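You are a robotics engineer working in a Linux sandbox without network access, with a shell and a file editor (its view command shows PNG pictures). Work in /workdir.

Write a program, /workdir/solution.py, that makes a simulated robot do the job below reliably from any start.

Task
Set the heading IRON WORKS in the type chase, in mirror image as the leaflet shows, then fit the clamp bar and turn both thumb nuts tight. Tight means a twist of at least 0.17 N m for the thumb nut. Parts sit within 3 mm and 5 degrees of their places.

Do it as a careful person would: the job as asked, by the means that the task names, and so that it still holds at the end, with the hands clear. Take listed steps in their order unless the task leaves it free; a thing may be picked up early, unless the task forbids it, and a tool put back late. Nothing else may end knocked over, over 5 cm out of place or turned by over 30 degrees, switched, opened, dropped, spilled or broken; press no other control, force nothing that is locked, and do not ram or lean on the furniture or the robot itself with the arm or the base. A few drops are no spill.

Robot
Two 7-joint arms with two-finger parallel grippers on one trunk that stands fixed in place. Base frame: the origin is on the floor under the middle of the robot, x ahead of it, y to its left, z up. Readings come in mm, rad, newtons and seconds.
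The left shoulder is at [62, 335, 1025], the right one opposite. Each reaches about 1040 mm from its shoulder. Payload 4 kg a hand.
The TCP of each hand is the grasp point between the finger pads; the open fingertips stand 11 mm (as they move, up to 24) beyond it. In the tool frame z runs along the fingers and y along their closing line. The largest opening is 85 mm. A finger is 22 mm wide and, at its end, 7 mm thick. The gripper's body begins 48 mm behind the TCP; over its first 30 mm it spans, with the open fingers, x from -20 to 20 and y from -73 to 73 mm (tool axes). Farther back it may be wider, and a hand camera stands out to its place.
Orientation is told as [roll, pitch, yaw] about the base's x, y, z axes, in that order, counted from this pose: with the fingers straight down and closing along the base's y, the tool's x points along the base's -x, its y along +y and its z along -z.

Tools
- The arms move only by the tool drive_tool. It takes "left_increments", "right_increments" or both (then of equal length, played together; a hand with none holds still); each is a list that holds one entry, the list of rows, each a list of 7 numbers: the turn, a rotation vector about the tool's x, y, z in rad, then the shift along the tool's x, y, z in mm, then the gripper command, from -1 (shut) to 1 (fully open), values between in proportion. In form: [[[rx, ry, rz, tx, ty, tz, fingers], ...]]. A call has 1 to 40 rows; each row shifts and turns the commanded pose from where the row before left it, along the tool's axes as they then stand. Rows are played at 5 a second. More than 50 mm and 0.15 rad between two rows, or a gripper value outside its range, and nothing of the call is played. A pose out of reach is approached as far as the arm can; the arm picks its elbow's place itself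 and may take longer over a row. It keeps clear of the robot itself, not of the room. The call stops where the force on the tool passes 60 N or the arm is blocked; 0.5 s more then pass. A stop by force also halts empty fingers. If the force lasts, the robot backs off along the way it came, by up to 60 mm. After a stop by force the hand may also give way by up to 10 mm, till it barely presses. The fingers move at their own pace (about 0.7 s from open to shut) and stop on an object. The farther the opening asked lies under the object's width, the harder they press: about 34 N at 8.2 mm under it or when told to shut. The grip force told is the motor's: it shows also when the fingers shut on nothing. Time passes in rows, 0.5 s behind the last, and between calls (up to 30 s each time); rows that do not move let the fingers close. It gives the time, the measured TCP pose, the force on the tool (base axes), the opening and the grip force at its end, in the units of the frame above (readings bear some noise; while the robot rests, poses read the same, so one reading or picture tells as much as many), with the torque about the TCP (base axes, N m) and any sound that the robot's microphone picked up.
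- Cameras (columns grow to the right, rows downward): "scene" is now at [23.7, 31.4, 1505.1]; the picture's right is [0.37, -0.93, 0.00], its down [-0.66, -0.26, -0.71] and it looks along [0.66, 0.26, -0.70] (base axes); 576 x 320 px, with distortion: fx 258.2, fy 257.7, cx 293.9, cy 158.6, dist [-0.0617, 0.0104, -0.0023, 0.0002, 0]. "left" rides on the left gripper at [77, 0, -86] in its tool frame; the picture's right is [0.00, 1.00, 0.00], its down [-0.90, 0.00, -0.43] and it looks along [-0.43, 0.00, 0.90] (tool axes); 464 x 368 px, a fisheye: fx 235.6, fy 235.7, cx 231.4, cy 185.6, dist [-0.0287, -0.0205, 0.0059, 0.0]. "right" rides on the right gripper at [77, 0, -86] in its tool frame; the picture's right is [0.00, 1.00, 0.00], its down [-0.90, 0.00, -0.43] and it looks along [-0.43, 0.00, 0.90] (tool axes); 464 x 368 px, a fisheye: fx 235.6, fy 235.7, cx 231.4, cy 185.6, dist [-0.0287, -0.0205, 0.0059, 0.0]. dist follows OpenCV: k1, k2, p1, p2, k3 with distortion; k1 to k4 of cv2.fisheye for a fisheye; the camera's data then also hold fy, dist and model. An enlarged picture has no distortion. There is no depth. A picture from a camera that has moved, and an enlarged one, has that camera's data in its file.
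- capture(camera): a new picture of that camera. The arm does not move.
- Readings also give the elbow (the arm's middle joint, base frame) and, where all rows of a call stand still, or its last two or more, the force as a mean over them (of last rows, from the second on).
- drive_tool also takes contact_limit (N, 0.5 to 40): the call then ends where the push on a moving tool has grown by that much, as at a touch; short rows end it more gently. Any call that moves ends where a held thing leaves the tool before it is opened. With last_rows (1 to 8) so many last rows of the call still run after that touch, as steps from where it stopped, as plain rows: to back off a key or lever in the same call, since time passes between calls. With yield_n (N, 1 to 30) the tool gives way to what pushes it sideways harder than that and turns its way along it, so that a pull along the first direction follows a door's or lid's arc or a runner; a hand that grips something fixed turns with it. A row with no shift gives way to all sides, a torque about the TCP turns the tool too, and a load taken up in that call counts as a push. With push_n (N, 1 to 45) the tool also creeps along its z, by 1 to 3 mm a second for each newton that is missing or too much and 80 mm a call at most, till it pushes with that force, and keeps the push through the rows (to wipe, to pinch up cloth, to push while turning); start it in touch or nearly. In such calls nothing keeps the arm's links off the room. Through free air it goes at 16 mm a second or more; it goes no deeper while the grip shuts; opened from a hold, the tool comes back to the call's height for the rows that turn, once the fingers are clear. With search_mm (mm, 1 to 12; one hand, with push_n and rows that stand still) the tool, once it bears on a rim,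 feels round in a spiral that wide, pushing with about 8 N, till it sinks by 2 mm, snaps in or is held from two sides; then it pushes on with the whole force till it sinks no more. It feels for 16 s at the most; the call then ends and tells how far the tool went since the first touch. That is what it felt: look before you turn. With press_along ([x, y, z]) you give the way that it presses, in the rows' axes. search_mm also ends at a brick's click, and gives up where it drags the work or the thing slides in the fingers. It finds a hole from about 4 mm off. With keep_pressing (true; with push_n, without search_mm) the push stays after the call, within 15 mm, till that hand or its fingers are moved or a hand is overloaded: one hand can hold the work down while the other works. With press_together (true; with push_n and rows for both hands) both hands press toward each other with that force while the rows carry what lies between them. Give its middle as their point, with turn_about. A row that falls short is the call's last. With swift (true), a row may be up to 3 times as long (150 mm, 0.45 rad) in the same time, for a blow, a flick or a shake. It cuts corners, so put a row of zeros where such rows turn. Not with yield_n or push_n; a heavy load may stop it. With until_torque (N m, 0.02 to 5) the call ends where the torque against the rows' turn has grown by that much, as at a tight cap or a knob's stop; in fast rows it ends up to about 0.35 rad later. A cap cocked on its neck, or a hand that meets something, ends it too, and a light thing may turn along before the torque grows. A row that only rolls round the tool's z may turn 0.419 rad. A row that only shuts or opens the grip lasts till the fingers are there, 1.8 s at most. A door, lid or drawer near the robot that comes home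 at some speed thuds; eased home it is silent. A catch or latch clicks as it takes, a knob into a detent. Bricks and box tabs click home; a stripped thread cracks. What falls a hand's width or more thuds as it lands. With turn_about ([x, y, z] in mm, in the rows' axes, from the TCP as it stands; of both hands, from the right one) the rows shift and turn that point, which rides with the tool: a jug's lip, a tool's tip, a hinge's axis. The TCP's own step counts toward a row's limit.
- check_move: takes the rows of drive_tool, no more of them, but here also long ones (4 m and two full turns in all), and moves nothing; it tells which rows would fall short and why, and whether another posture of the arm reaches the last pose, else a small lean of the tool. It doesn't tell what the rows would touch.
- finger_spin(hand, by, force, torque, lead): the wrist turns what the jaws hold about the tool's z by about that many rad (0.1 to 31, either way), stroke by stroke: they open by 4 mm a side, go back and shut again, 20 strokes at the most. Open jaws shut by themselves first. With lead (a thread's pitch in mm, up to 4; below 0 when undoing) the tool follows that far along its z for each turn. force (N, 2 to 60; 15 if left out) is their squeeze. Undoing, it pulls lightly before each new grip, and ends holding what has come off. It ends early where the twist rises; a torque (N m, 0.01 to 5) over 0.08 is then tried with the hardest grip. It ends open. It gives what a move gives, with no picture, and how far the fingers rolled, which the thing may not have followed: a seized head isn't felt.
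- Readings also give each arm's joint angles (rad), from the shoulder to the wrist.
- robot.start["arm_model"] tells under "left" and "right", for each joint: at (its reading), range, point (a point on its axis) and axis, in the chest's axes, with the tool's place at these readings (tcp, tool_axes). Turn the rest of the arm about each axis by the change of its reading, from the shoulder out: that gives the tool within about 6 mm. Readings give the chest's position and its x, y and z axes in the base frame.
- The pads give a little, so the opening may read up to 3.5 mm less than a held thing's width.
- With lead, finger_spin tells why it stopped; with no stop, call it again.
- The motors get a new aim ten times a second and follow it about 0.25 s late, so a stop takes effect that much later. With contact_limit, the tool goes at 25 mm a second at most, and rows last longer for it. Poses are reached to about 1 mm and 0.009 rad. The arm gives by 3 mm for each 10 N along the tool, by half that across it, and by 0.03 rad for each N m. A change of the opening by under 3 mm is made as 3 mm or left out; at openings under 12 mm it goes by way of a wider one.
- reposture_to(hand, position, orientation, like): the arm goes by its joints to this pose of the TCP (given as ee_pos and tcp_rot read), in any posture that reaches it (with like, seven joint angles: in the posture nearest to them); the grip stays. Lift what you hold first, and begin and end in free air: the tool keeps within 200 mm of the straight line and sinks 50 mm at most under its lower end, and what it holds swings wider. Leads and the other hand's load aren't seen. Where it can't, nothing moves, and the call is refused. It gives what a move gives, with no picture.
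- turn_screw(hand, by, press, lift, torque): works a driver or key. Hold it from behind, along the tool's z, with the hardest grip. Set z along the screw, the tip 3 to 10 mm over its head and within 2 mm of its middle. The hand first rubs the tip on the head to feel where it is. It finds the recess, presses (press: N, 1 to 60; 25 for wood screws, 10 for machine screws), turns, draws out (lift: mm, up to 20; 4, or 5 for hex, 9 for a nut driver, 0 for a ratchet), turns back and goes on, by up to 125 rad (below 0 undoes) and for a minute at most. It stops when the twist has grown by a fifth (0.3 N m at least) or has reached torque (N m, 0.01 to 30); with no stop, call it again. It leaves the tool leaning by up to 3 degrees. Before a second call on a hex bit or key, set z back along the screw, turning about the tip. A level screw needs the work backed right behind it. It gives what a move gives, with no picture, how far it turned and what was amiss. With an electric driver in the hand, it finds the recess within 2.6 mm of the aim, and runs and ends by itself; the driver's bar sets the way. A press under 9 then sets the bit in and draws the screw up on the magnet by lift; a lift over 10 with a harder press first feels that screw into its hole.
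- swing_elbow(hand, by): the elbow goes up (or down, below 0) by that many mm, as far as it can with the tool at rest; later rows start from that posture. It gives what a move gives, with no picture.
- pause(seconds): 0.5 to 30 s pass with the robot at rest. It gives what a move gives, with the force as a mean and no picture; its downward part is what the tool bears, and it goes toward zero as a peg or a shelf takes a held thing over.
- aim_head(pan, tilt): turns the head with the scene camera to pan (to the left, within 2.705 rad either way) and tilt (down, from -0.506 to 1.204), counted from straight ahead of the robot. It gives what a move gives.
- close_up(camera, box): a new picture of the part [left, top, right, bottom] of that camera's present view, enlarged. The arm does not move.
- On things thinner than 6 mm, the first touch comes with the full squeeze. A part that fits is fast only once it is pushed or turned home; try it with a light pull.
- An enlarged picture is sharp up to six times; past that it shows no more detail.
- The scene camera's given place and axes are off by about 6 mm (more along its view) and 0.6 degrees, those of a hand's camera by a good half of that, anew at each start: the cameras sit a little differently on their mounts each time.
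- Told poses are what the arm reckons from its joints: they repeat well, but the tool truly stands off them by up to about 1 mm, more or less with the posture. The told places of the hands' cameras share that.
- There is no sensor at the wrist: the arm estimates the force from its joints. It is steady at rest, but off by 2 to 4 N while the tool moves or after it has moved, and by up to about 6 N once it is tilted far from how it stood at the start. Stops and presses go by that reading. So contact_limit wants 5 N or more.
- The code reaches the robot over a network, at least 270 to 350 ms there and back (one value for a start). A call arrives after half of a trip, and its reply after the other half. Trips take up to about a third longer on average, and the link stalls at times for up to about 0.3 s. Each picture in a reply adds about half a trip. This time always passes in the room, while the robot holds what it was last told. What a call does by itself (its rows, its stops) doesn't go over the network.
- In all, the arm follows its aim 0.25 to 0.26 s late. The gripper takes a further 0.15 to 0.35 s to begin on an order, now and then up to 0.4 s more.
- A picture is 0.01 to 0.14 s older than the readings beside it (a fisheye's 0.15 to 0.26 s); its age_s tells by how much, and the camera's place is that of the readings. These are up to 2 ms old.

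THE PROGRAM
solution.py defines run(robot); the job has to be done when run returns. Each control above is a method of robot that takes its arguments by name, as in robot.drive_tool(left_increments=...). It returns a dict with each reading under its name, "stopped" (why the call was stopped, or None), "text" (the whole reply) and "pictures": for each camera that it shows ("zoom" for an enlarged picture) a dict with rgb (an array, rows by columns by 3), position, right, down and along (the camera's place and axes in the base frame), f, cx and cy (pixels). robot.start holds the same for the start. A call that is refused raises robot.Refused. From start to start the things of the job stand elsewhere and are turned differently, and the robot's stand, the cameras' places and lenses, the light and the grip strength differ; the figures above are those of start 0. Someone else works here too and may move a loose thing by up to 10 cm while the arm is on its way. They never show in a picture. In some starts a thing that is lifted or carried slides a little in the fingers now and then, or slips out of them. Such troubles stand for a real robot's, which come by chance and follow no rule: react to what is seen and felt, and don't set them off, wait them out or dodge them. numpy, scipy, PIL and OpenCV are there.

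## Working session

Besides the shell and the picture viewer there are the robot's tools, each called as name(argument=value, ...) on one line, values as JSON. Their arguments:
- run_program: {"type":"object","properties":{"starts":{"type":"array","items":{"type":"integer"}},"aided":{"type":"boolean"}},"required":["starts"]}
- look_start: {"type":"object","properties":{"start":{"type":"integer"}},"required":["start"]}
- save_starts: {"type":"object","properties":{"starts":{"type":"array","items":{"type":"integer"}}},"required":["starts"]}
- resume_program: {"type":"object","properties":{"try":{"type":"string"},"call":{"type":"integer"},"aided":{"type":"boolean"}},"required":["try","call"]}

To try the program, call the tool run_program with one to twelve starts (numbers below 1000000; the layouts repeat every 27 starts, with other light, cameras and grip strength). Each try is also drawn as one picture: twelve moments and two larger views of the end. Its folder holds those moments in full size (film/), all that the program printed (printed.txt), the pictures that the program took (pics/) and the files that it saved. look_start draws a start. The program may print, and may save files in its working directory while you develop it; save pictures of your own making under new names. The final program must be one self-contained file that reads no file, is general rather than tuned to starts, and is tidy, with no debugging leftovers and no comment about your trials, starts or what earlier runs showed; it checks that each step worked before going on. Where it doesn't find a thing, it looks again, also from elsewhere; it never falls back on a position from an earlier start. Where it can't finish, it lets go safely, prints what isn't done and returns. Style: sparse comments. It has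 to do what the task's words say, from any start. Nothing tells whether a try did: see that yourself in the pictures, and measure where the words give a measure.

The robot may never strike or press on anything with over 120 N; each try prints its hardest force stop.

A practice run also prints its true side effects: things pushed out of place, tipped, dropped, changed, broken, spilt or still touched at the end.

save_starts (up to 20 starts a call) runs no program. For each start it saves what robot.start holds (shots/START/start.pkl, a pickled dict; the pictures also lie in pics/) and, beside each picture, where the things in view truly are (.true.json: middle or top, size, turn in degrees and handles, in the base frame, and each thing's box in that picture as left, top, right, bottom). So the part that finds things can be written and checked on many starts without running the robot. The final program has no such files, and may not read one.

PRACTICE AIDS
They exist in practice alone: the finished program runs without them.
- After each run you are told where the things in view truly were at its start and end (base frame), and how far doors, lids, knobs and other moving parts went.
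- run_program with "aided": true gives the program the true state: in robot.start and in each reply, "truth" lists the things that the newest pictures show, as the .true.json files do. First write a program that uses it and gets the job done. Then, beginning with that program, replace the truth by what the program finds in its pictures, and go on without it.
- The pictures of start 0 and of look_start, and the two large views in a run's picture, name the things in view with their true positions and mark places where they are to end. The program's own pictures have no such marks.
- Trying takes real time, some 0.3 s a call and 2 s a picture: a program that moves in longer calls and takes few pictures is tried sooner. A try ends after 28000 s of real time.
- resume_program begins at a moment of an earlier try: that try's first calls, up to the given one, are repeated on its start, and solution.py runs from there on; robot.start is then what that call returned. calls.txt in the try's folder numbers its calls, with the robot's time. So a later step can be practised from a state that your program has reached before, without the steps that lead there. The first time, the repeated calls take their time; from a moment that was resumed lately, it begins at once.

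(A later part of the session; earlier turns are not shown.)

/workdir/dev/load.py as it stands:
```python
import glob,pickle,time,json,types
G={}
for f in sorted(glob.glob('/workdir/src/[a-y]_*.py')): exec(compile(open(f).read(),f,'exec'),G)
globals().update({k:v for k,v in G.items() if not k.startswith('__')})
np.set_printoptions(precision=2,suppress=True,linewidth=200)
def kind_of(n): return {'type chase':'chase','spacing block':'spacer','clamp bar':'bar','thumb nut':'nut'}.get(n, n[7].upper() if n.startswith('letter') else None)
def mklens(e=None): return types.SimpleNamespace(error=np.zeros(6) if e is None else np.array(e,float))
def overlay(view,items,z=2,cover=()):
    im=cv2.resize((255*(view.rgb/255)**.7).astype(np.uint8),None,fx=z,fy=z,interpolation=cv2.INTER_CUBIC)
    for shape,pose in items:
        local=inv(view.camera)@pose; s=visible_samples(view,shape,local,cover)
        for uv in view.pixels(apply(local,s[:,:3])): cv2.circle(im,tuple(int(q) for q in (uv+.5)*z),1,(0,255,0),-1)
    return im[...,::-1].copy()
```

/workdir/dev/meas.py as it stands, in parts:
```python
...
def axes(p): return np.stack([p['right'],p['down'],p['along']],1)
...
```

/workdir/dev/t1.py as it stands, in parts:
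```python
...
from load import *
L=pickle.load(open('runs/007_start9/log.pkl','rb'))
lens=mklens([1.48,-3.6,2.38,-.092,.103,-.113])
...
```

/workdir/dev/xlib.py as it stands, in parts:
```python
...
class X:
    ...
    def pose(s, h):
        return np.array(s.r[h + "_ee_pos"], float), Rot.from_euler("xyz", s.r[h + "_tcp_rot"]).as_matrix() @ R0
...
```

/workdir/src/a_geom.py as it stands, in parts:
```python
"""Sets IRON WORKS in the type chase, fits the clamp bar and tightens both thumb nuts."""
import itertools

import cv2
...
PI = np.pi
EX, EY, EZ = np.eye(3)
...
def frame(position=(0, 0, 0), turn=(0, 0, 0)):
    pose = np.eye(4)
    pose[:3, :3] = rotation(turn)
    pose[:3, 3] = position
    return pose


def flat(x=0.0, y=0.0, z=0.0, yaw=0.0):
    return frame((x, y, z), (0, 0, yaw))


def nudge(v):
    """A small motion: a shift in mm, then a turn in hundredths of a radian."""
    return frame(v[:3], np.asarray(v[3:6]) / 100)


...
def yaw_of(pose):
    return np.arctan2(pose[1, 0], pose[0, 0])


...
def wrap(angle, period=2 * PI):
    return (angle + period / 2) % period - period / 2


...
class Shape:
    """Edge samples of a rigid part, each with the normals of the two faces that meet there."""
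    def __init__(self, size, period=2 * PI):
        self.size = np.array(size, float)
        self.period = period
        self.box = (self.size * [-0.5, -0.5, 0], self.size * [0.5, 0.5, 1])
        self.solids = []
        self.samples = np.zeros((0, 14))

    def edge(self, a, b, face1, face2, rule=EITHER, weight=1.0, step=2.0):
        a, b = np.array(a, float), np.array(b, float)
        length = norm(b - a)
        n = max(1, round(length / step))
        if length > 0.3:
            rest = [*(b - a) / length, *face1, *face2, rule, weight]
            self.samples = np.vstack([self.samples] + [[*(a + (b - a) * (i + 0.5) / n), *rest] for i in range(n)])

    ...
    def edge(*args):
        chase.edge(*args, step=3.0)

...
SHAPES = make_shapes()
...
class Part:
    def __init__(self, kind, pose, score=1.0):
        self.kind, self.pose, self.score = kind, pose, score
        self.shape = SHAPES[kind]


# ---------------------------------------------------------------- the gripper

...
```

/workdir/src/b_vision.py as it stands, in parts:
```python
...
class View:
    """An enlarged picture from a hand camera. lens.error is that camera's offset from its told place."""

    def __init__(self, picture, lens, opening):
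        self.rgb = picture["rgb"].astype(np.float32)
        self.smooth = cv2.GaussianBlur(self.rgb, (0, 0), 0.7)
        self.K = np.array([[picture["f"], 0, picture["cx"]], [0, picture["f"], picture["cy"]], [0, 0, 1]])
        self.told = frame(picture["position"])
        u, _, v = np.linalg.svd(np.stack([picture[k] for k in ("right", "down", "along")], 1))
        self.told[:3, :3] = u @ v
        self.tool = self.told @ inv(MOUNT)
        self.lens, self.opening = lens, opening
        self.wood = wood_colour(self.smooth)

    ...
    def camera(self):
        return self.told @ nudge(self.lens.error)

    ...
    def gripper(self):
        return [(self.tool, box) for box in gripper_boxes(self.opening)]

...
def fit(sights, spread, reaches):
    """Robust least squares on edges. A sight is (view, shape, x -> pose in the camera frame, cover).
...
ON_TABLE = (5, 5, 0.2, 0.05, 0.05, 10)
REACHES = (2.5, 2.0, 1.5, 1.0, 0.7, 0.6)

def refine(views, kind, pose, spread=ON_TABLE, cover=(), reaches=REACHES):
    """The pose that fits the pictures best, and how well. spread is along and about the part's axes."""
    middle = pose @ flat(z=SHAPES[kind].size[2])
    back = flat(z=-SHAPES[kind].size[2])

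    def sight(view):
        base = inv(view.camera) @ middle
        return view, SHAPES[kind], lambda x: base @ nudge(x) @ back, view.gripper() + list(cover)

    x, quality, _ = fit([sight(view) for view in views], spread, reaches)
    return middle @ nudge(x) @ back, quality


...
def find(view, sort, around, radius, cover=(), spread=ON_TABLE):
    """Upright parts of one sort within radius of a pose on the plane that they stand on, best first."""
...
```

```bash
cd /workdir; cat dev/xlib.py; cat solution.py | head -80; cat summ.txt | head -60
```

```text
import numpy as np, pickle
from scipy.spatial.transform import Rotation as Rot
np.set_printoptions(precision=2, suppress=True, linewidth=200)
R0 = np.diag([-1., 1, -1])
SH = {"left": np.array([62., 335, 1025]), "right": np.array([62., -335, 1025])}
def rz(a): return Rot.from_rotvec([0,0,a]).as_matrix()
def ry(a): return Rot.from_rotvec([0,a,0]).as_matrix()
def rx(a): return Rot.from_rotvec([a,0,0]).as_matrix()
class X:
    def __init__(s, robot):
        s.robot = robot; s.r = dict(robot.start); s.log = []
        s.g = {h: s.r[h + "_opening"] / 42.5 - 1 if s.r[h + "_finger_force"] < 3 else -1. for h in SH}
        s.g = {h: float(np.clip(v, -1, 1)) for h, v in s.g.items()}
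        s.cmd = {h: s.pose(h) for h in SH}
        s.yaw = {h: s.r[h + "_tcp_rot"][2] for h in SH}
        if s.yaw["left"] > 0.7: s.yaw["left"] -= 2 * np.pi
    def upd(s, r):
        for k, v in r.items():
            if k != "pictures": s.r[k] = v
        return r
    def pose(s, h):
        return np.array(s.r[h + "_ee_pos"], float), Rot.from_euler("xyz", s.r[h + "_tcp_rot"]).as_matrix() @ R0
    def go(s, h, p1, yaw=None, lean=(0, 0), step=40., turn=0.13, g=None, settle=2, quiet=False, **kw):
        p, R = s.cmd[h]; p1 = np.array(p1, float)
        if g is not None: s.g[h] = g
        y0 = s.yaw[h]; yaw = y0 if yaw is None else yaw
        w0 = Rot.from_matrix(R @ (rz(y0) @ R0).T).as_rotvec(); w1 = np.array([lean[0], lean[1], 0.])
        n = int(max(1, np.ceil(np.linalg.norm(p1 - p) / step), np.ceil((abs(yaw - y0) + np.linalg.norm(w1 - w0)) / turn)))
        rows = []; pp, RR = p, R
        for i in range(1, n + 1):
            t = i / n
            Ri = Rot.from_rotvec(w0 + t * (w1 - w0)).as_matrix() @ rz(y0 + t * (yaw - y0)) @ R0; pi = p + t * (p1 - p)
            rows.append([*map(float, Rot.from_matrix(RR.T @ Ri).as_rotvec()), *map(float, RR.T @ (pi - pp)), float(s.g[h])]); pp, RR = pi, Ri
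        rows += [[0, 0, 0, 0, 0, 0, float(s.g[h])]] * settle
        for i in range(0, len(rows), 40):
            r = s.upd(s.robot.drive_tool(**{h + "_increments": [rows[i:i + 40]]}, **kw))
            if r["stopped"]: break
        p, R = s.pose(h); s.yaw[h] = yaw
        s.cmd[h] = (p, R) if r["stopped"] or np.linalg.norm(p - pp) > 2 else (pp, RR)
        if not quiet: print("go", h, p1, round(yaw, 2), "err", p - p1, Rot.from_matrix(R @ RR.T).as_rotvec() * 1000, r["stopped"], "F", s.r[h + "_ft_force"], "T", s.r[h + "_ft_torque"], "op", s.r[h + "_opening"], s.r[h + "_finger_force"], "q", s.r[h + "_joint angles"], "t", s.r["clock"])
        return r
    def grip(s, h, width):
        s.g[h] = float(np.clip(width / 42.5 - 1, -1, 1))
        r = s.upd(s.robot.drive_tool(**{h + "_increments": [[[0, 0, 0, 0, 0, 0, s.g[h]]]]}))
        print("grip", width, s.r[h + "_opening"], s.r[h + "_finger_force"], s.r[h + "_ft_force"], r["stopped"])
        return r
    def snap(s, h, box=None, tag=""):
        r = s.robot.capture(camera=h) if box is None else s.robot.close_up(camera=h, box=[int(b) for b in box])
        pic = r["pictures"][h if box is None else "zoom"]
        s.log.append(dict(pic=pic, tag=tag, h=h, pose=s.pose(h) if h != "scene" else None, truth=r.get("truth"), opening=s.r.get(h + "_opening"), q=s.r.get(h + "_joint angles"), keys=list(r)))
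        return pic
    def zoom(s, h, pts, tag="", pad=4):
        p, R = s.pose(h)
        A = np.array([[0, 1, 0], [-0.903, 0, -0.43], [-0.43, 0, 0.903]])
        c = (A @ (R.T @ (np.array(pts, float) - p).T - np.array([77, 0, -86.5])[:, None])).T
        r = np.hypot(c[:, 0], c[:, 1]); th = np.arctan2(r, c[:, 2]); d = th * (1 - .0287 * th**2 - .0205 * th**4 + .0059 * th**6)
        uv = c[:, :2] / r[:, None] * d[:, None] * 235.6 + [231.4, 185.6]
        lo, hi = uv.min(0) - pad, uv.max(0) + pad
        return s.snap(h, [max(0, lo[0]), max(0, lo[1]), min(463, hi[0]), min(367, hi[1])], tag)
    def view(s, h, target, yaw, height, back, rmax=715):
        # camera stands height above the target and back behind it
        lean = np.zeros(3); target = np.array(target, float)
        cam = target + rz(yaw) @ np.array([-back, 0, height])
        for k in range(60):
            R = Rot.from_rotvec(lean).as_matrix() @ rz(yaw) @ R0
            p = cam - R @ np.array([77, 0, -86.5]); w = p - 309.5 * R[:, 2] - SH[h]
            if np.linalg.norm(w) < rmax: break
            u = np.array([w[1], -w[0], 0]); lean += 0.02 * u / np.linalg.norm(u)
        return s.go(h, p, yaw, lean[:2])
    def save(s):
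        pickle.dump(s.log, open("log.pkl", "wb"))
def corners(c, size, yaw=0.):
    return [np.array(c, float) + rz(yaw) @ (np.array(size) * [a, b, d] / 2) for a in (-1, 1) for b in (-1, 1) for d in (-1, 1)]
import numpy as np, pickle
from scipy.spatial.transform import Rotation as Rot
np.set_printoptions(precision=2, suppress=True, linewidth=200)
R0 = np.diag([-1., 1, -1])
SH = {"left": np.array([62., 335, 1025]), "right": np.array([62., -335, 1025])}
def rz(a): return Rot.from_rotvec([0,0,a]).as_matrix()
def ry(a): return Rot.from_rotvec([0,a,0]).as_matrix()
def rx(a): return Rot.from_rotvec([a,0,0]).as_matrix()
class X:
    def __init__(s, robot):
        s.robot = robot; s.r = dict(robot.start); s.log = []
        s.g = {h: s.r[h + "_opening"] / 42.5 - 1 if s.r[h + "_finger_force"] < 3 else -1. for h in SH}
        s.g = {h: float(np.clip(v, -1, 1)) for h, v in s.g.items()}
        s.cmd = {h: s.pose(h) for h in SH}
        s.yaw = {h: s.r[h + "_tcp_rot"][2] for h in SH}
        if s.yaw["left"] > 0.7: s.yaw["left"] -= 2 * np.pi
    def upd(s, r):
        for k, v in r.items():
            if k != "pictures": s.r[k] = v
        return r
    def pose(s, h):
        return np.array(s.r[h + "_ee_pos"], float), Rot.from_euler("xyz", s.r[h + "_tcp_rot"]).as_matrix() @ R0
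    def go(s, h, p1, yaw=None, lean=(0, 0), step=40., turn=0.13, g=None, settle=2, quiet=False, **kw):
        p, R = s.cmd[h]; p1 = np.array(p1, float)
        if g is not None: s.g[h] = g
        y0 = s.yaw[h]; yaw = y0 if yaw is None else yaw
        w0 = Rot.from_matrix(R @ (rz(y0) @ R0).T).as_rotvec(); w1 = np.array([lean[0], lean[1], 0.])
        n = int(max(1, np.ceil(np.linalg.norm(p1 - p) / step), np.ceil((abs(yaw - y0) + np.linalg.norm(w1 - w0)) / turn)))
        rows = []; pp, RR = p, R
        for i in range(1, n + 1):
            t = i / n
            Ri = Rot.from_rotvec(w0 + t * (w1 - w0)).as_matrix() @ rz(y0 + t * (yaw - y0)) @ R0; pi = p + t * (p1 - p)
            rows.append([*map(float, Rot.from_matrix(RR.T @ Ri).as_rotvec()), *map(float, RR.T @ (pi - pp)), float(s.g[h])]); pp, RR = pi, Ri
        rows += [[0, 0, 0, 0, 0, 0, float(s.g[h])]] * settle
        for i in range(0, len(rows), 40):
            r = s.upd(s.robot.drive_tool(**{h + "_increments": [rows[i:i + 40]]}, **kw))
            if r["stopped"]: break
        p, R = s.pose(h); s.yaw[h] = yaw
        s.cmd[h] = (p, R) if r["stopped"] or np.linalg.norm(p - pp) > 2 else (pp, RR)
        if not quiet: print("go", h, p1, round(yaw, 2), "err", p - p1, Rot.from_matrix(R @ RR.T).as_rotvec() * 1000, r["stopped"], "F", s.r[h + "_ft_force"], "T", s.r[h + "_ft_torque"], "op", s.r[h + "_opening"], s.r[h + "_finger_force"], "q", s.r[h + "_joint angles"], "t", s.r["clock"])
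        return r
    def grip(s, h, width):
        s.g[h] = float(np.clip(width / 42.5 - 1, -1, 1))
        r = s.upd(s.robot.drive_tool(**{h + "_increments": [[[0, 0, 0, 0, 0, 0, s.g[h]]]]}))
        print("grip", width, s.r[h + "_opening"], s.r[h + "_finger_force"], s.r[h + "_ft_force"], r["stopped"])
        return r
    def snap(s, h, box=None, tag=""):
        r = s.robot.capture(camera=h) if box is None else s.robot.close_up(camera=h, box=[int(b) for b in box])
        pic = r["pictures"][h if box is None else "zoom"]
        s.log.append(dict(pic=pic, tag=tag, h=h, pose=s.pose(h) if h != "scene" else None, truth=r.get("truth"), opening=s.r.get(h + "_opening"), q=s.r.get(h + "_joint angles"), keys=list(r)))
        return pic
    def zoom(s, h, pts, tag="", pad=4):
        p, R = s.pose(h)
        A = np.array([[0, 1, 0], [-0.903, 0, -0.43], [-0.43, 0, 0.903]])
        c = (A @ (R.T @ (np.array(pts, float) - p).T - np.array([77, 0, -86.5])[:, None])).T
        r = np.hypot(c[:, 0], c[:, 1]); th = np.arctan2(r, c[:, 2]); d = th * (1 - .0287 * th**2 - .0205 * th**4 + .0059 * th**6)
        uv = c[:, :2] / r[:, None] * d[:, None] * 235.6 + [231.4, 185.6]
        lo, hi = uv.min(0) - pad, uv.max(0) + pad
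        return s.snap(h, [max(0, lo[0]), max(0, lo[1]), min(463, hi[0]), min(367, hi[1])], tag)
    def view(s, h, target, yaw, height, back, rmax=715):
        # camera stands height above the target and back behind it
        lean = np.zeros(3); target = np.array(target, float)
        cam = target + rz(yaw) @ np.array([-back, 0, height])
        for k in range(60):
            R = Rot.from_rotvec(lean).as_matrix() @ rz(yaw) @ R0
            p = cam - R @ np.array([77, 0, -86.5]); w = p - 309.5 * R[:, 2] - SH[h]
            if np.linalg.norm(w) < rmax: break
            u = np.array([w[1], -w[0], 0]); lean += 0.02 * u / np.linalg.norm(u)
        return s.go(h, p, yaw, lean[:2])
    def save(s):
        pickle.dump(s.log, open("log.pkl", "wb"))
def corners(c, size, yaw=0.):
    return [np.array(c, float) + rz(yaw) @ (np.array(size) * [a, b, d] / 2) for a in (-1, 1) for b in (-1, 1) for d in (-1, 1)]

def run(robot):
    x = X(robot)
    if x.r["right_joint angles"][6] < 0: x.yaw["right"] -= 2 * np.pi
    else: x.go("right", [380, -420, 1060], -1.2, quiet=True, step=48, turn=0.145)
    x.log.append(dict(tag="start", pic=None, start={k: v for k, v in robot.start.items()}))
    for y in (570, 350, 130, -90):
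--- 0 16
   clamp bar [689.0, 9.0, 745.0] [46.0, 100.0, 10.0] -10.0 0 [740.0, 750.0] 
   letter e block [690.0, 560.0, 752.0] [18.0, 30.0, 23.0] -90.0 0 [740.0, 763.0] 
   letter i block [795.0, 419.0, 752.0] [13.0, 30.0, 23.0] 180.0 0 [740.0, 763.0] 
   letter k block [604.0, 218.0, 752.0] [24.0, 30.0, 23.0] 41.0 0 [740.0, 763.0] 
   letter n block [622.0, 582.0, 752.0] [28.0, 30.0, 23.0] -44.0 0 [740.0, 763.0] 
   letter o block [557.0, 306.0, 752.0] [26.0, 30.0, 23.0] -17.0 0 [740.0, 763.0] 
   letter o block [670.0, -93.0, 752.0] [26.0, 30.0, 23.0] 45.0 0 [740.0, 763.0] 
   letter r block [671.0, 414.0, 752.0] [22.0, 30.0, 23.0] -118.0 0 [740.0, 763.0] 
   letter r block [836.0, 339.0, 752.0] [22.0, 30.0, 23.0] 110.0 0 [740.0, 763.0] 
   letter s block [629.0, 156.0, 752.0] [20.0, 30.0, 23.0] 85.0 0 [740.0, 763.0] 
   letter w block [814.0, 82.0, 752.0] [36.0, 30.0, 23.0] -60.0 0 [740.0, 763.0] 
   spacing block [547.0, 389.0, 749.0] [20.0, 30.0, 19.0] -17.0 0 [740.0, 759.0] 
   spacing block [608.0, -182.0, 749.0] [20.0, 30.0, 19.0] 52.0 0 [740.0, 759.0] 
   thumb nut [604.0, 354.0, 746.0] [24.0, 24.0, 12.0] 87.0 0 [740.0, 752.0] 
   thumb nut [631.0, 94.0, 746.0] [24.0, 24.0, 12.0] -62.0 0 [740.0, 752.0] 
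   type chase [728.0, 260.0, 755.0] [200.0, 110.0, 30.0] -93.0 0 [740.0, 770.0] 
--- 1 16
   clamp bar [571.0, 104.0, 745.0] [46.0, 100.0, 10.0] 71.0 0 [740.0, 750.0] 
   letter e block [690.0, 560.0, 752.0] [18.0, 30.0, 23.0] -90.0 0 [740.0, 763.0] 
   letter i block [713.0, 443.0, 752.0] [13.0, 30.0, 23.0] 105.0 0 [740.0, 763.0] 
   letter k block [689.0, 0.0, 752.0] [24.0, 30.0, 23.0] 76.0 0 [740.0, 763.0] 
   letter n block [544.0, 412.0, 752.0] [28.0, 30.0, 23.0] -20.0 0 [740.0, 763.0] 
   letter o block [714.0, 643.0, 752.0] [26.0, 30.0, 23.0] -34.0 0 [740.0, 763.0] 
   letter o block [793.0, 105.0, 752.0] [26.0, 30.0, 23.0] -148.0 0 [740.0, 763.0] 
   letter r block [531.0, 243.0, 752.0] [22.0, 30.0, 23.0] -130.0 0 [740.0, 763.0] 
   letter r block [599.0, 333.0, 752.0] [22.0, 30.0, 23.0] 172.0 0 [740.0, 763.0] 
   letter s block [775.0, 507.0, 752.0] [20.0, 30.0, 23.0] 36.0 0 [740.0, 763.0] 
   letter w block [619.0, 195.0, 752.0] [36.0, 30.0, 23.0] -106.0 0 [740.0, 763.0] 
   spacing block [568.0, 13.0, 749.0] [20.0, 30.0, 19.0] 99.0 0 [740.0, 759.0] 
   spacing block [599.0, 500.0, 749.0] [20.0, 30.0, 19.0] 167.0 0 [740.0, 759.0] 
   thumb nut [611.0, 262.0, 746.0] [24.0, 24.0, 12.0] -52.0 0 [740.0, 752.0] 
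   thumb nut [659.0, -105.0, 746.0] [24.0, 24.0, 12.0] 101.0 0 [740.0, 752.0] 
   type chase [732.0, 279.0, 755.0] [200.0, 110.0, 30.0] -81.0 0 [740.0, 770.0] 
--- 2 16
   clamp bar [562.0, -104.0, 745.0] [46.0, 100.0, 10.0] -21.0 0 [740.0, 750.0] 
   letter e block [690.0, 560.0, 752.0] [18.0, 30.0, 23.0] -90.0 0 [740.0, 763.0] 
   letter i block [579.0, 408.0, 752.0] [13.0, 30.0, 23.0] -131.0 0 [740.0, 763.0] 
   letter k block [798.0, 47.0, 752.0] [24.0, 30.0, 23.0] 79.0 0 [740.0, 763.0] 
   letter n block [587.0, 242.0, 752.0] [28.0, 30.0, 23.0] -70.0 0 [740.0, 763.0] 
   letter o block [739.0, -100.0, 752.0] [26.0, 30.0, 23.0] -106.0 0 [740.0, 763.0] 
   letter o block [772.0, 443.0, 752.0] [26.0, 30.0, 23.0] 75.0 0 [740.0, 763.0] 
   letter r block [587.0, 669.0, 752.0] [22.0, 30.0, 23.0] -99.0 0 [740.0, 763.0] 
   letter r block [726.0, 389.0, 752.0] [22.0, 30.0, 23.0] 103.0 0 [740.0, 763.0] 
   letter s block [689.0, 465.0, 752.0] [20.0, 30.0, 23.0] 0.0 0 [740.0, 763.0] 
   letter w block [589.0, 15.0, 752.0] [36.0, 30.0, 23.0] 148.0 0 [740.0, 763.0] 
   spacing block [535.0, 328.0, 749.0] [20.0, 30.0, 19.0] 107.0 0 [740.0, 759.0] 
   spacing block [561.0, 183.0, 749.0] [20.0, 30.0, 19.0] -156.0 0 [740.0, 759.0] 
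   thumb nut [681.0, 331.0, 746.0] [24.0, 24.0, 12.0] -14.0 0 [740.0, 752.0] 
   thumb nut [700.0, 23.0, 746.0] [24.0, 24.0, 12.0] 107.0 0 [740.0, 752.0] 
   type chase [719.0, 187.0, 755.0] [200.0, 110.0, 30.0] -92.0 0 [740.0, 770.0] 
--- 3 16
   clamp bar [662.0, -6.0, 745.0] [46.0, 100.0, 10.0] 152.0 0 [740.0, 750.0] 
   letter e block [690.0, 560.0, 752.0] [18.0, 30.0, 23.0] -90.0 0 [740.0, 763.0] 
   letter i block [715.0, 402.0, 752.0] [13.0, 30.0, 23.0] 106.0 0 [740.0, 763.0] 
   letter k block [746.0, 101.0, 752.0] [24.0, 30.0, 23.0] 61.0 0 [740.0, 763.0] 
   letter n block [677.0, 611.0, 752.0] [28.0, 30.0, 23.0] -66.0 0 [740.0, 763.0] 
   letter o block [552.0, 317.0, 752.0] [26.0, 30.0, 23.0] 20.0 0 [740.0, 763.0] 
   letter o block [556.0, -5.0, 752.0] [26.0, 30.0, 23.0] 124.0 0 [740.0, 763.0] 
   letter r block [564.0, 375.0, 752.0] [22.0, 30.0, 23.0] 111.0 0 [740.0, 763.0] 
```

```bash
cd /workdir; sed -n 80,140p solution.py; ls start0/pics runs/009_start0 runs/009_start0/pics; cat start0/pics/000_scene.true.json 2>/dev/null | head -40
```

```text
    for y in (570, 350, 130, -90):
        t = np.array([690., y, 755])
        az = np.arctan2(y - 335, 560)
        cam = np.array([62, 335, 0]) + rz(az) @ [min(560, np.hypot(y - 335, 560)), 0, 1130]
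        yaw = az - 0.5
        x.go("left", cam - rz(yaw) @ R0 @ [77, 0, -86.5], yaw, quiet=True, step=48, turn=0.145, g=1)
        x.zoom("left", [t + rz(yaw) @ d for d in ([-195, 0, 0], [195, 0, 0], [0, 195, 0], [0, -195, 0])], "survey", pad=0)
    x.snap("left", [131, 180, 331, 300], "fing")
    x.save()
runs/009_start0:
calls.txt
film
film.png
log.pkl
pics
printed.txt
solution.py

runs/009_start0/pics:
000_left.json
000_left.png
000_right.json
000_right.png
000_scene.json
000_scene.png
004_zoom.json
004_zoom.png
006_zoom.json
006_zoom.png
009_zoom.json
009_zoom.png
011_zoom.json
011_zoom.png
012_zoom.json
012_zoom.png

start0/pics:
000_left.json
000_left.png
000_right.json
000_right.png
000_scene.json
000_scene.png
```

View /workdir/start0/pics/000_scene.png

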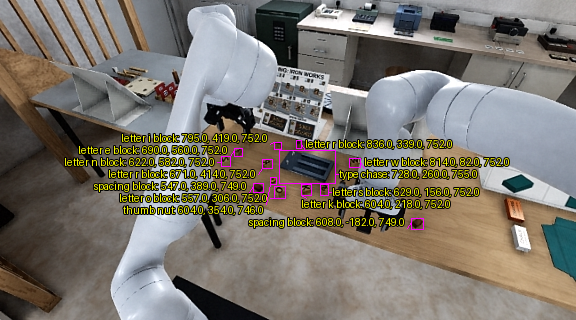

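```bash
cd /workdir; cat > dev/t2.py <<'EOF'
import sys; sys.path.insert(0,'dev')
from load import *
for n in sys.argv[1:]:
    L=pickle.load(open(f'runs/009_start{n}/log.pkl','rb'))
    T=json.load(open(glob.glob(f'shots/{n}/**/*scene.true.json',recursive=True)[0]))
    if isinstance(T,dict): T=T.get('things',T)
    TT={}
    for e in L:
        for t in (e.get('truth') or []): TT[(t['name'],round(t['centre'][0]),round(t['centre'][1]))]=t
    lens=mklens()
    ims=[]
    for e in L:
        if e['tag']!='survey': continue
        v=View(e['pic'],lens,85); c=v.camera; t=c[:3,3]+c[:3,2]*(740-c[2,3])/c[2,2]
        t0=time.time(); P=[]
        for s in LOOKS: P+=find(v,s,flat(*t),230)
        print('view',t,'f',round(v.K[0,0]),round(time.time()-t0,2),'s')
        for p in P:
            d=[(norm(p.pose[:2,3]-t['centre'][:2]),i,t) for i,t in enumerate(TT.values()) if kind_of(t['name'])]; d,_,t=min(d)
            ok=kind_of(t['name'])==p.kind and d<15
            print('   ',p.kind,p.pose[:2,3].round(),round(p.score,2), 'ok %.1f %.0f'%(d,np.degrees(wrap(yaw_of(p.pose)-np.radians(t['yaw']),p.shape.period))) if ok else '?? %s %.0f'%(t['name'],d))
        ims.append(overlay(v,[(p.shape,p.pose) for p in P],1))
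    cv2.imwrite('v.png',np.vstack([np.hstack(ims[:2]),np.hstack(ims[2:])]))
EOF
python dev/t2.py 0
```

```text
view [765.99 531.3  740.  ] f 372 1.43 s
    bar [905. 634.] 0.64 ?? letter e block 227
    bar [740. 328.] 0.62 ?? type chase 69
    E [691. 559.] 0.81 ok 1.7 1
    R [672. 410.] 0.81 ok 4.0 -2
    M [772. 558.] 0.69 ?? letter e block 82
    N [623. 580.] 0.68 ok 1.9 1
    I [798. 416.] 0.67 ok 3.6 0
    I [890. 404.] 0.63 ?? letter r block 84
    I [884. 369.] 0.52 ?? letter r block 56
    I [790. 439.] 0.47 ?? letter i block 20
view [788.03 263.93 740.  ] f 322 1.68 s
    nut [601. 352.] 0.75 ok 3.1 3
    nut [631.  89.] 0.74 ok 4.7 2
    bar [735. 335.] 0.46 ?? type chase 75
    chase [728. 258.] 0.78 ok 1.9 1
    S [629. 152.] 0.84 ok 4.4 2
    R [837. 338.] 0.79 ok 1.6 0
    R [670. 413.] 0.77 ok 1.9 -1
    O [555. 303.] 0.76 ok 3.5 3
    K [603. 215.] 0.75 ok 3.2 0
    I [893. 408.] 0.7 ?? letter r block 89
    I [796. 419.] 0.68 ok 1.1 0
    I [916. 330.] 0.6 ?? letter r block 80
    I [893. 290.] 0.53 ?? letter r block 75
    I [917. 362.] 0.5 ?? letter r block 85
view [712.54   0.64 740.  ] f 337 1.45 s
    nut [630.  94.] 0.77 ok 0.9 2
    bar [688.   7.] 0.72 ok 2.4 1
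    chase [728. 263.] 0.72 ok 2.6 1
    S [628. 156.] 0.86 ok 0.9 1
    O [671. -97.] 0.85 ok 3.6 -0
    W [817.  82.] 0.78 ok 2.8 -2
    I [798. 102.] 0.53 ?? letter w block 26
view [ 586.75 -173.94  740.  ] f 417 0.71 s
    spacer [ 609. -183.] 0.89 ok 1.5 -0
    bar [687.  10.] 0.7 ok 2.1 -179
    bar [468.   7.] 0.44 ?? thumb nut 185
    O [671. -94.] 0.78 ok 1.6 -2
    I [ 609. -167.] 0.52 ?? spacing block 15
```

View /workdir/v.png

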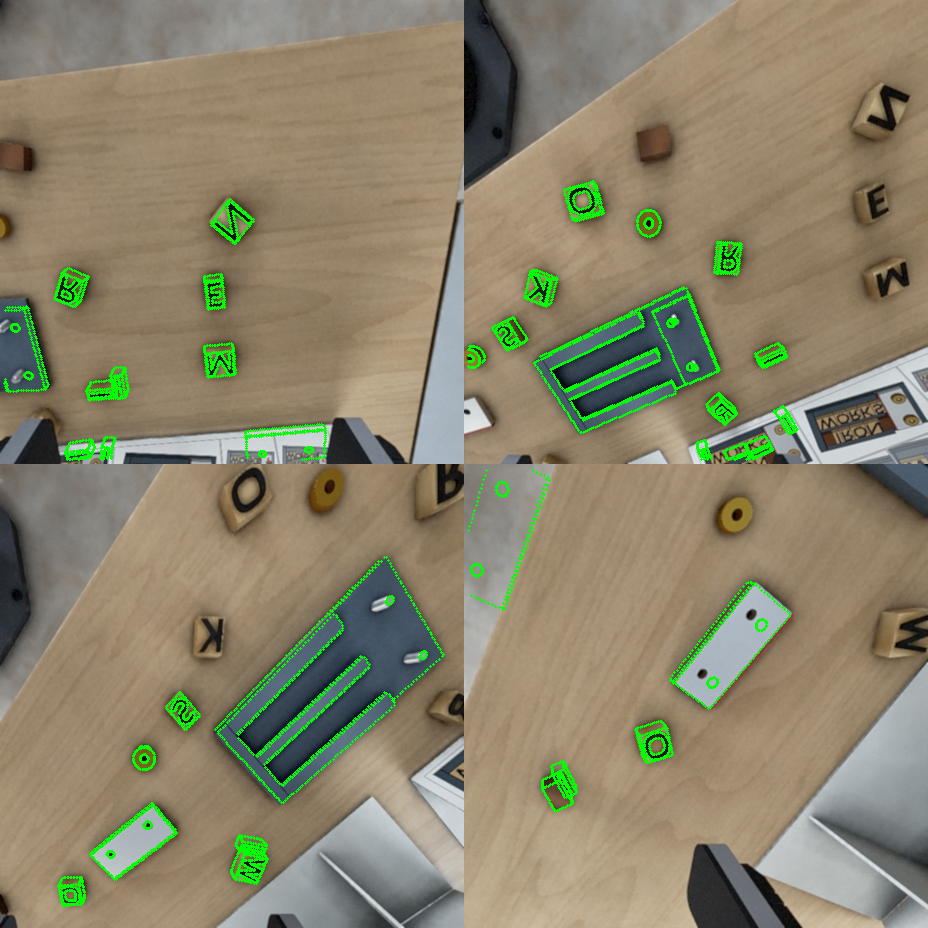

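```bash
cd /workdir; cat > /tmp/q.py <<'EOF'
import pickle,json,glob,numpy as np
np.set_printoptions(precision=2,suppress=True,linewidth=200)
s=pickle.load(open('shots/0/start.pkl','rb'))
print(list(s)); print({k:v for k,v in s['pictures']['left'].items() if k!='rgb'})
am=s['arm_model']['left']; print(am if not isinstance(am,dict) else {k:v for k,v in am.items()})
for n in range(27):
    s=pickle.load(open(f'shots/{n}/start.pkl','rb'))
    T={}
    for f in glob.glob(f'shots/{n}/**/*.true.json',recursive=True):
        t=json.load(open(f)); t=t.get('things',t) if isinstance(t,dict) else t
        for q in t: T[(q['name'],round(q['centre'][0]),round(q['centre'][1]))]=q
    far=[(q['name'].split()[1 if q['name'].startswith('l') else 0][:2],round(q['centre'][0]),round(q['centre'][1]),round(np.hypot(q['centre'][0]-62,q['centre'][1]-335))) for q in T.values() if np.hypot(q['centre'][0]-62,q['centre'][1]-335)>800 or q['name']=='clamp bar' and np.hypot(q['centre'][0]-62,q['centre'][1]-335)>715]
    c=[q for q in T.values() if q['name']=='type chase'][0]
    print(n,len(T),np.round(s['left_ee_pos']),np.round(s['right_ee_pos']),'C',c['centre'][:2],c['yaw'],far)
EOF
python /tmp/q.py
```

```text
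['stopped', 'text', 'clock', 'left_ee_pos', 'left_tcp_rot', 'left_ft_force', 'left_ft_torque', 'left_opening', 'left_finger_force', 'left_joint angles', 'left_elbow', 'right_ee_pos', 'right_tcp_rot', 'right_ft_force', 'right_ft_torque', 'right_opening', 'right_finger_force', 'right_joint angles', 'right_elbow', 'chest position', 'chest axes', 'head pan, tilt', 'pictures', 'arm_model']
{'position': array([ 459.7,  436.4, 1102.5]), 'right': array([-0.,  1., -0.]), 'down': array([0.9 , 0.  , 0.43]), 'along': array([ 0.43, -0.  , -0.9 ]), 'f': 235.6, 'cx': 231.4, 'cy': 185.6, 'fy': 235.7, 'dist': array([-0.03, -0.02,  0.01,  0.  ]), 'model': 'fisheye', 'age_s': 0.176}
{'at': [0.42202, 0.64804, 1.18194, 1.39731, -0.5962, 1.48318, -2.40821], 'range': [[-3.05433, 3.05433], [-2.19911, 2.19911], [-3.05433, 3.05433], [0.03491, 2.53073], [-3.05433, 3.05433], [-2.04204, 2.04204], [-3.05433, 3.05433]], 'point': [[60.0, 330.0, -128.4], [62.2, 334.9, 0.0], [180.7, 288.7, 167.7], [299.8, 232.6, 331.9], [457.3, 367.4, 310.0], [535.8, 437.9, 300.7], [536.0, 437.7, 133.3]], 'axis': [[0.0, 0.0, -1.0], [0.4096, 0.9123, 0.0], [0.5506, -0.2472, 0.7973], [-0.5177, 0.6481, 0.5585], [0.74, 0.6669, -0.0878], [-0.6695, 0.7428, -0.0009], [0.0004, -0.0009, -1.0]], 'slides': [False, False, False, False, False, False, False], 'tcp': [536.1, 437.5, -8.8], 'tool_axes': [[-1.0, -0.0002, -0.0004], [-0.0002, 1.0, -0.0009], [0.0004, -0.0009, -1.0]]}
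0 16 [ 536.  438. 1016.] [ 376.    6. 1006.] C [728.0, 260.0] -93.0 []
1 16 [ 420.  538. 1090.] [ 374.   38. 1050.] C [732.0, 279.0] -81.0 []
2 16 [ 482.  578. 1028.] [ 376.    9. 1001.] C [719.0, 187.0] -92.0 [('o', 739, -100, 805)]
3 16 [ 462.  561. 1042.] [ 375.  -23. 1086.] C [720.0, 246.0] -90.0 []
4 16 [ 494.  423. 1090.] [ 376.   -5. 1006.] C [708.0, 313.0] -96.0 [('cl', 615, -133, 724)]
5 16 [519. 563. 991.] [ 377.    0. 1059.] C [721.0, 173.0] -91.0 [('sp', 819, 15, 822), ('o', 709, -175, 824)]
6 16 [ 501.  457. 1048.] [376. -12. 994.] C [694.0, 283.0] 93.0 [('sp', 820, 5, 827), ('cl', 719, -183, 837)]
7 16 [ 477.  533. 1000.] [ 374.   35. 1024.] C [722.0, 263.0] 176.0 []
8 16 [491. 403. 986.] [ 374.  -30. 1060.] C [747.0, 316.0] -103.0 []
9 16 [ 521.  572. 1023.] [ 376.   16. 1070.] C [591.0, 225.0] -96.0 [('cl', 696, -46, 740)]
10 16 [497. 494. 981.] [ 375.  -22. 1027.] C [739.0, 213.0] -175.0 [('cl', 680, -48, 727)]
11 16 [ 472.  507. 1013.] [ 373.   48. 1021.] C [666.0, 256.0] 102.0 [('w', 776, -87, 829)]
12 16 [ 527.  469. 1035.] [ 475. -562. 1055.] C [725.0, 237.0] -21.0 [('o', 685, -183, 810), ('cl', 726, -58, 772), ('th', 813, -103, 869)]
13 16 [ 484.  576. 1022.] [ 374.  -40. 1065.] C [743.0, 232.0] 82.0 [('k', 800, -209, 917), ('cl', 713, -2, 733)]
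14 16 [477. 480. 995.] [ 375.  -40. 1019.] C [732.0, 186.0] 98.0 [('cl', 749, -146, 839)]
15 16 [ 414.  471. 1077.] [ 376.   18. 1077.] C [731.0, 247.0] -85.0 []
16 16 [ 536.  403. 1009.] [ 376.  -20. 1015.] C [691.0, 238.0] -97.0 []
17 16 [493. 502. 984.] [ 489. -532. 1020.] C [736.0, 137.0] -75.0 [('cl', 770, -115, 839)]
18 16 [ 436.  548. 1089.] [373.  45. 990.] C [720.0, 246.0] -90.0 [('th', 866, 275, 806), ('th', 760, -163, 857)]
19 16 [ 446.  441. 1082.] [ 515. -468. 1007.] C [643.0, 242.0] -154.0 [('cl', 771, 1, 784), ('th', 772, -110, 838), ('ch', 670, -465, 1005)]
20 16 [ 497.  368. 1026.] [ 490. -532. 1010.] C [736.0, 180.0] 99.0 [('sp', 760, -56, 800), ('cl', 672, -123, 763), ('ch', 670, -515, 1045)]
21 16 [511. 465. 991.] [ 375.  -25. 1052.] C [707.0, 264.0] -81.0 []
22 16 [ 476.  415. 1069.] [ 376.    1. 1055.] C [707.0, 180.0] -88.0 [('w', 823, 7, 829)]
23 16 [502. 554. 992.] [ 376.   18. 1006.] C [744.0, 238.0] -102.0 [('cl', 749, -133, 831)]
24 16 [ 486.  396. 1061.] [456. -55. 996.] C [702.0, 200.0] 91.0 [('k', 816, 18, 818), ('cl', 706, -201, 838)]
25 16 [ 465.  458. 1080.] [ 376.   -3. 1028.] C [739.0, 184.0] 174.0 [('cl', 596, -173, 737)]
26 16 [ 427.  488. 1090.] [ 376.  -10. 1046.] C [775.0, 284.0] -91.0 []
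```

```bash
cd /workdir; python - <<'EOF'
s=open('src/a_geom.py').read()
i=s.index('# ---------------------------------------------------------------- the gripper')
s=s[:i]+'''# ---------------------------------------------------------------- the hand

# Hand frame: at the TCP, z toward the wrist, y along the closing line, the camera on the side of -x.
TOOL_AXES = np.array([-1.0, 1.0, -1.0])
MOUNT = np.array([[0, 0.90283, 0.43, -77], [1, 0, 0, 0], [0, 0.43, -0.90283, 86.5], [0, 0, 0, 1.0]])
OPEN = 85.0


def fingertip(opening):
    """How far the fingertips stand beyond the TCP."""
    return np.sqrt(57.0 ** 2 - (opening / 2 - 5.3) ** 2) - 32.4


def both_sides(box):
    (x0, y0, z0), (x1, y1, z1) = box
    return [box, ((x0, -y1, z0), (x1, -y0, z1))]


def gripper_boxes(opening):
    y, z = opening / 2, -fingertip(opening)
    return (both_sides(((-11, y, z), (11, y + 7, z + 37)))
            + both_sides(((-7.5, y + 7, z + 6.5), (7.5, y + 13.5, z + 45)))
            + both_sides(((-18, min(y, 17), z + 39), (18, y + 40, 70))) + [((-20, -73, 48), (20, 73, 75))])


@functools.cache
def hand_points(opening):
    """Points on the undersides of the fingers, the gripper's body and the camera."""
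    boxes = gripper_boxes(opening) + [((-103, -25, 74), (55, 25, 120))]
    return np.array([(x, y, low[2]) for low, high in boxes for x in np.linspace(low[0], high[0], 7)
                     for y in np.linspace(low[1], high[1], 3 if high[1] - low[1] < 10 else 6)])


def pad_shape(opening):
    """The light side faces of the finger pads."""
    pads = Shape((1, 1, 1))
    y, z = opening / 2, -fingertip(opening)
    for s in (1, -1):
        for d in (1.6, 6.8):
            pads.edge((-11, s * (y + d), z + 5), (-11, s * (y + d), z + 34), -EX, -EX)
        for d in (1.8, 36.0):
            pads.edge((-11, s * (y + 2.3), z + d), (-11, s * (y + 6.1), z + d), -EX, -EX, step=0.6)
    return pads


'''
s=s.replace("import itertools\n","import functools\nimport itertools\n")
open('src/a_geom.py','w').write(s)
s=open('src/b_vision.py').read()
s=s.replace("self.tool = self.told @ inv(MOUNT)","self.hand = self.told @ inv(MOUNT)").replace("(self.tool, box)","(self.hand, box)")
s=s.replace("lens.error is that camera's offset from its told place","arm.lens is that camera's offset from its told place")
s=s.replace("def __init__(self, picture, lens, opening):","def __init__(self, picture, arm):").replace("self.lens, self.opening = lens, opening","self.arm, self.opening = arm, arm.opening").replace("nudge(self.lens.error)","nudge(self.arm.lens)")
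s=s.replace('''def refine(views, kind, pose, spread=ON_TABLE, cover=(), reaches=REACHES):
    """The pose that fits the pictures best, and how well. spread is along and about the part's axes."""
    middle = pose @ flat(z=SHAPES[kind].size[2])
    back = flat(z=-SHAPES[kind].size[2])
''','''def refine(views, kind, pose, spread=ON_TABLE, cover=(), reaches=REACHES, middle=None):
    """The pose that fits the pictures best, and how well. spread is along and about the axes of middle."""
    if middle is None:
        middle = pose @ flat(z=SHAPES[kind].size[2])
    back = inv(middle) @ pose
''')
open('src/b_vision.py','w').write(s)
s=open('dev/load.py').read()
s=s.replace("def mklens(e=None): return types.SimpleNamespace(error=np.zeros(6) if e is None else np.array(e,float))","def mkarm(e=None,op=85): return types.SimpleNamespace(lens=np.zeros(6) if e is None else np.array(e,float),opening=op)")
open('dev/load.py','w').write(s)
EOF
cat > /tmp/q.py <<'EOF'
import sys; sys.path.insert(0,'dev')
from load import *
L=pickle.load(open('runs/007_start9/log.pkl','rb'))
lens=np.array([1.48,-3.6,2.38,-.092,.103,-.113])
def meas(vs,P,a,b,d,n=EZ):
    s=Shape((1,1,1)); s.edge(a,b,n,n,step=.7); o=[]
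    for v in vs:
        base=inv(v.camera)@P
        x,q,_=fit([(v,s,lambda x:base@frame(x[0]*np.array(d)),[])],[5],(1.0,.8,.7,.5,.5)); o.append(x[0])
    return np.array(o)
for name in ('clamp bar','spacing block','thumb nut'):
    E=[e for e in L if e['tag']==name][1:]; t=E[0]['thing']; k=kind_of(name); vs=[View(e['pic'],mkarm(lens)) for e in E]
    P0=flat(*t['centre'][:2],739.84,np.radians(t['yaw'])); P,q=refine(vs,k,P0); print(k,q,[ (inv(P)@v.camera)[:3,3].round() for v in vs])
    hx,hy,h=SHAPES[k].size*[.5,.5,1]
    if k=='nut':
        for r in (11.8,4.3):
            print(r,[ (r+meas(vs,P@flat(yaw=a),(r,-1,h),(r,1,h),EX)).round(1) for a in np.arange(0,6.2,PI/4)])
        continue
    for z in (h,0):
      for s in (1,-1): print('z',z,'x',s,hx+meas(vs,P,(s*hx,-hy*.7,z),(s*hx,hy*.7,z),s*EX),'y',hy+meas(vs,P,(-hx*.7,s*hy,z),(hx*.7,s*hy,z),s*EY))
    if k=='bar':
        print('red',21+meas(vs,P,(21,-40,h),(21,40,h),EX))
        for s in (1,-1): print([ (4.5+meas(vs,P@flat(-8,30*s,0,a),(4.5,-.7,h),(4.5,.7,h),EX)).round(1) for a in np.arange(0,6.2,PI/2)])
EOF
python /tmp/q.py
```

```text
bar 0.7941555601154637 [array([-47.,  41., 162.]), array([ 58.,  22., 163.])]
z 10.0 x 1 [23.01 22.96] y [49.89 49.8 ]
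z 10.0 x -1 [23.04 23.03] y [49.67 49.7 ]
z 0 x 1 [24.19 23.23] y [50.47 49.94]
z 0 x -1 [22.89 23.23] y [50.13 50.3 ]
red [19.81 19.98]
[array([4.4, 4.4]), array([4.6, 4.5]), array([4.5, 4.4]), array([4.7, 4.7])]
[array([4.3, 4.3]), array([4.6, 4.7]), array([4.5, 4.4]), array([4.2, 4.4])]
spacer 0.6603279323710336 [array([ -9.,  63., 167.]), array([ 57., -23., 167.])]
z 19.0 x 1 [9.92 9.4 ] y [15.13 14.58]
z 19.0 x -1 [9.35 9.73] y [14.6  14.99]
z 0 x 1 [10.15  9.4 ] y [15.   15.16]
z 0 x -1 [9.48 9.87] y [15.   14.95]
nut 0.7006151376252479 [array([ 47.,  43., 164.]), array([ 14., -61., 164.])]
11.8 [array([11.4, 11.8]), array([11.4, 11.4]), array([11.8, 11.2]), array([11.5, 11.3]), array([11.2, 11.6]), array([11.1, 11.9]), array([11.1, 12.2]), array([11.7, 12.1])]
4.3 [array([4.5, 4.2]), array([4.5, 4.2]), array([4.4, 4.3]), array([4.2, 4.4]), array([4.1, 4.4]), array([4.1, 4.3]), array([4.2, 4.2]), array([4.4, 4.2])]
```

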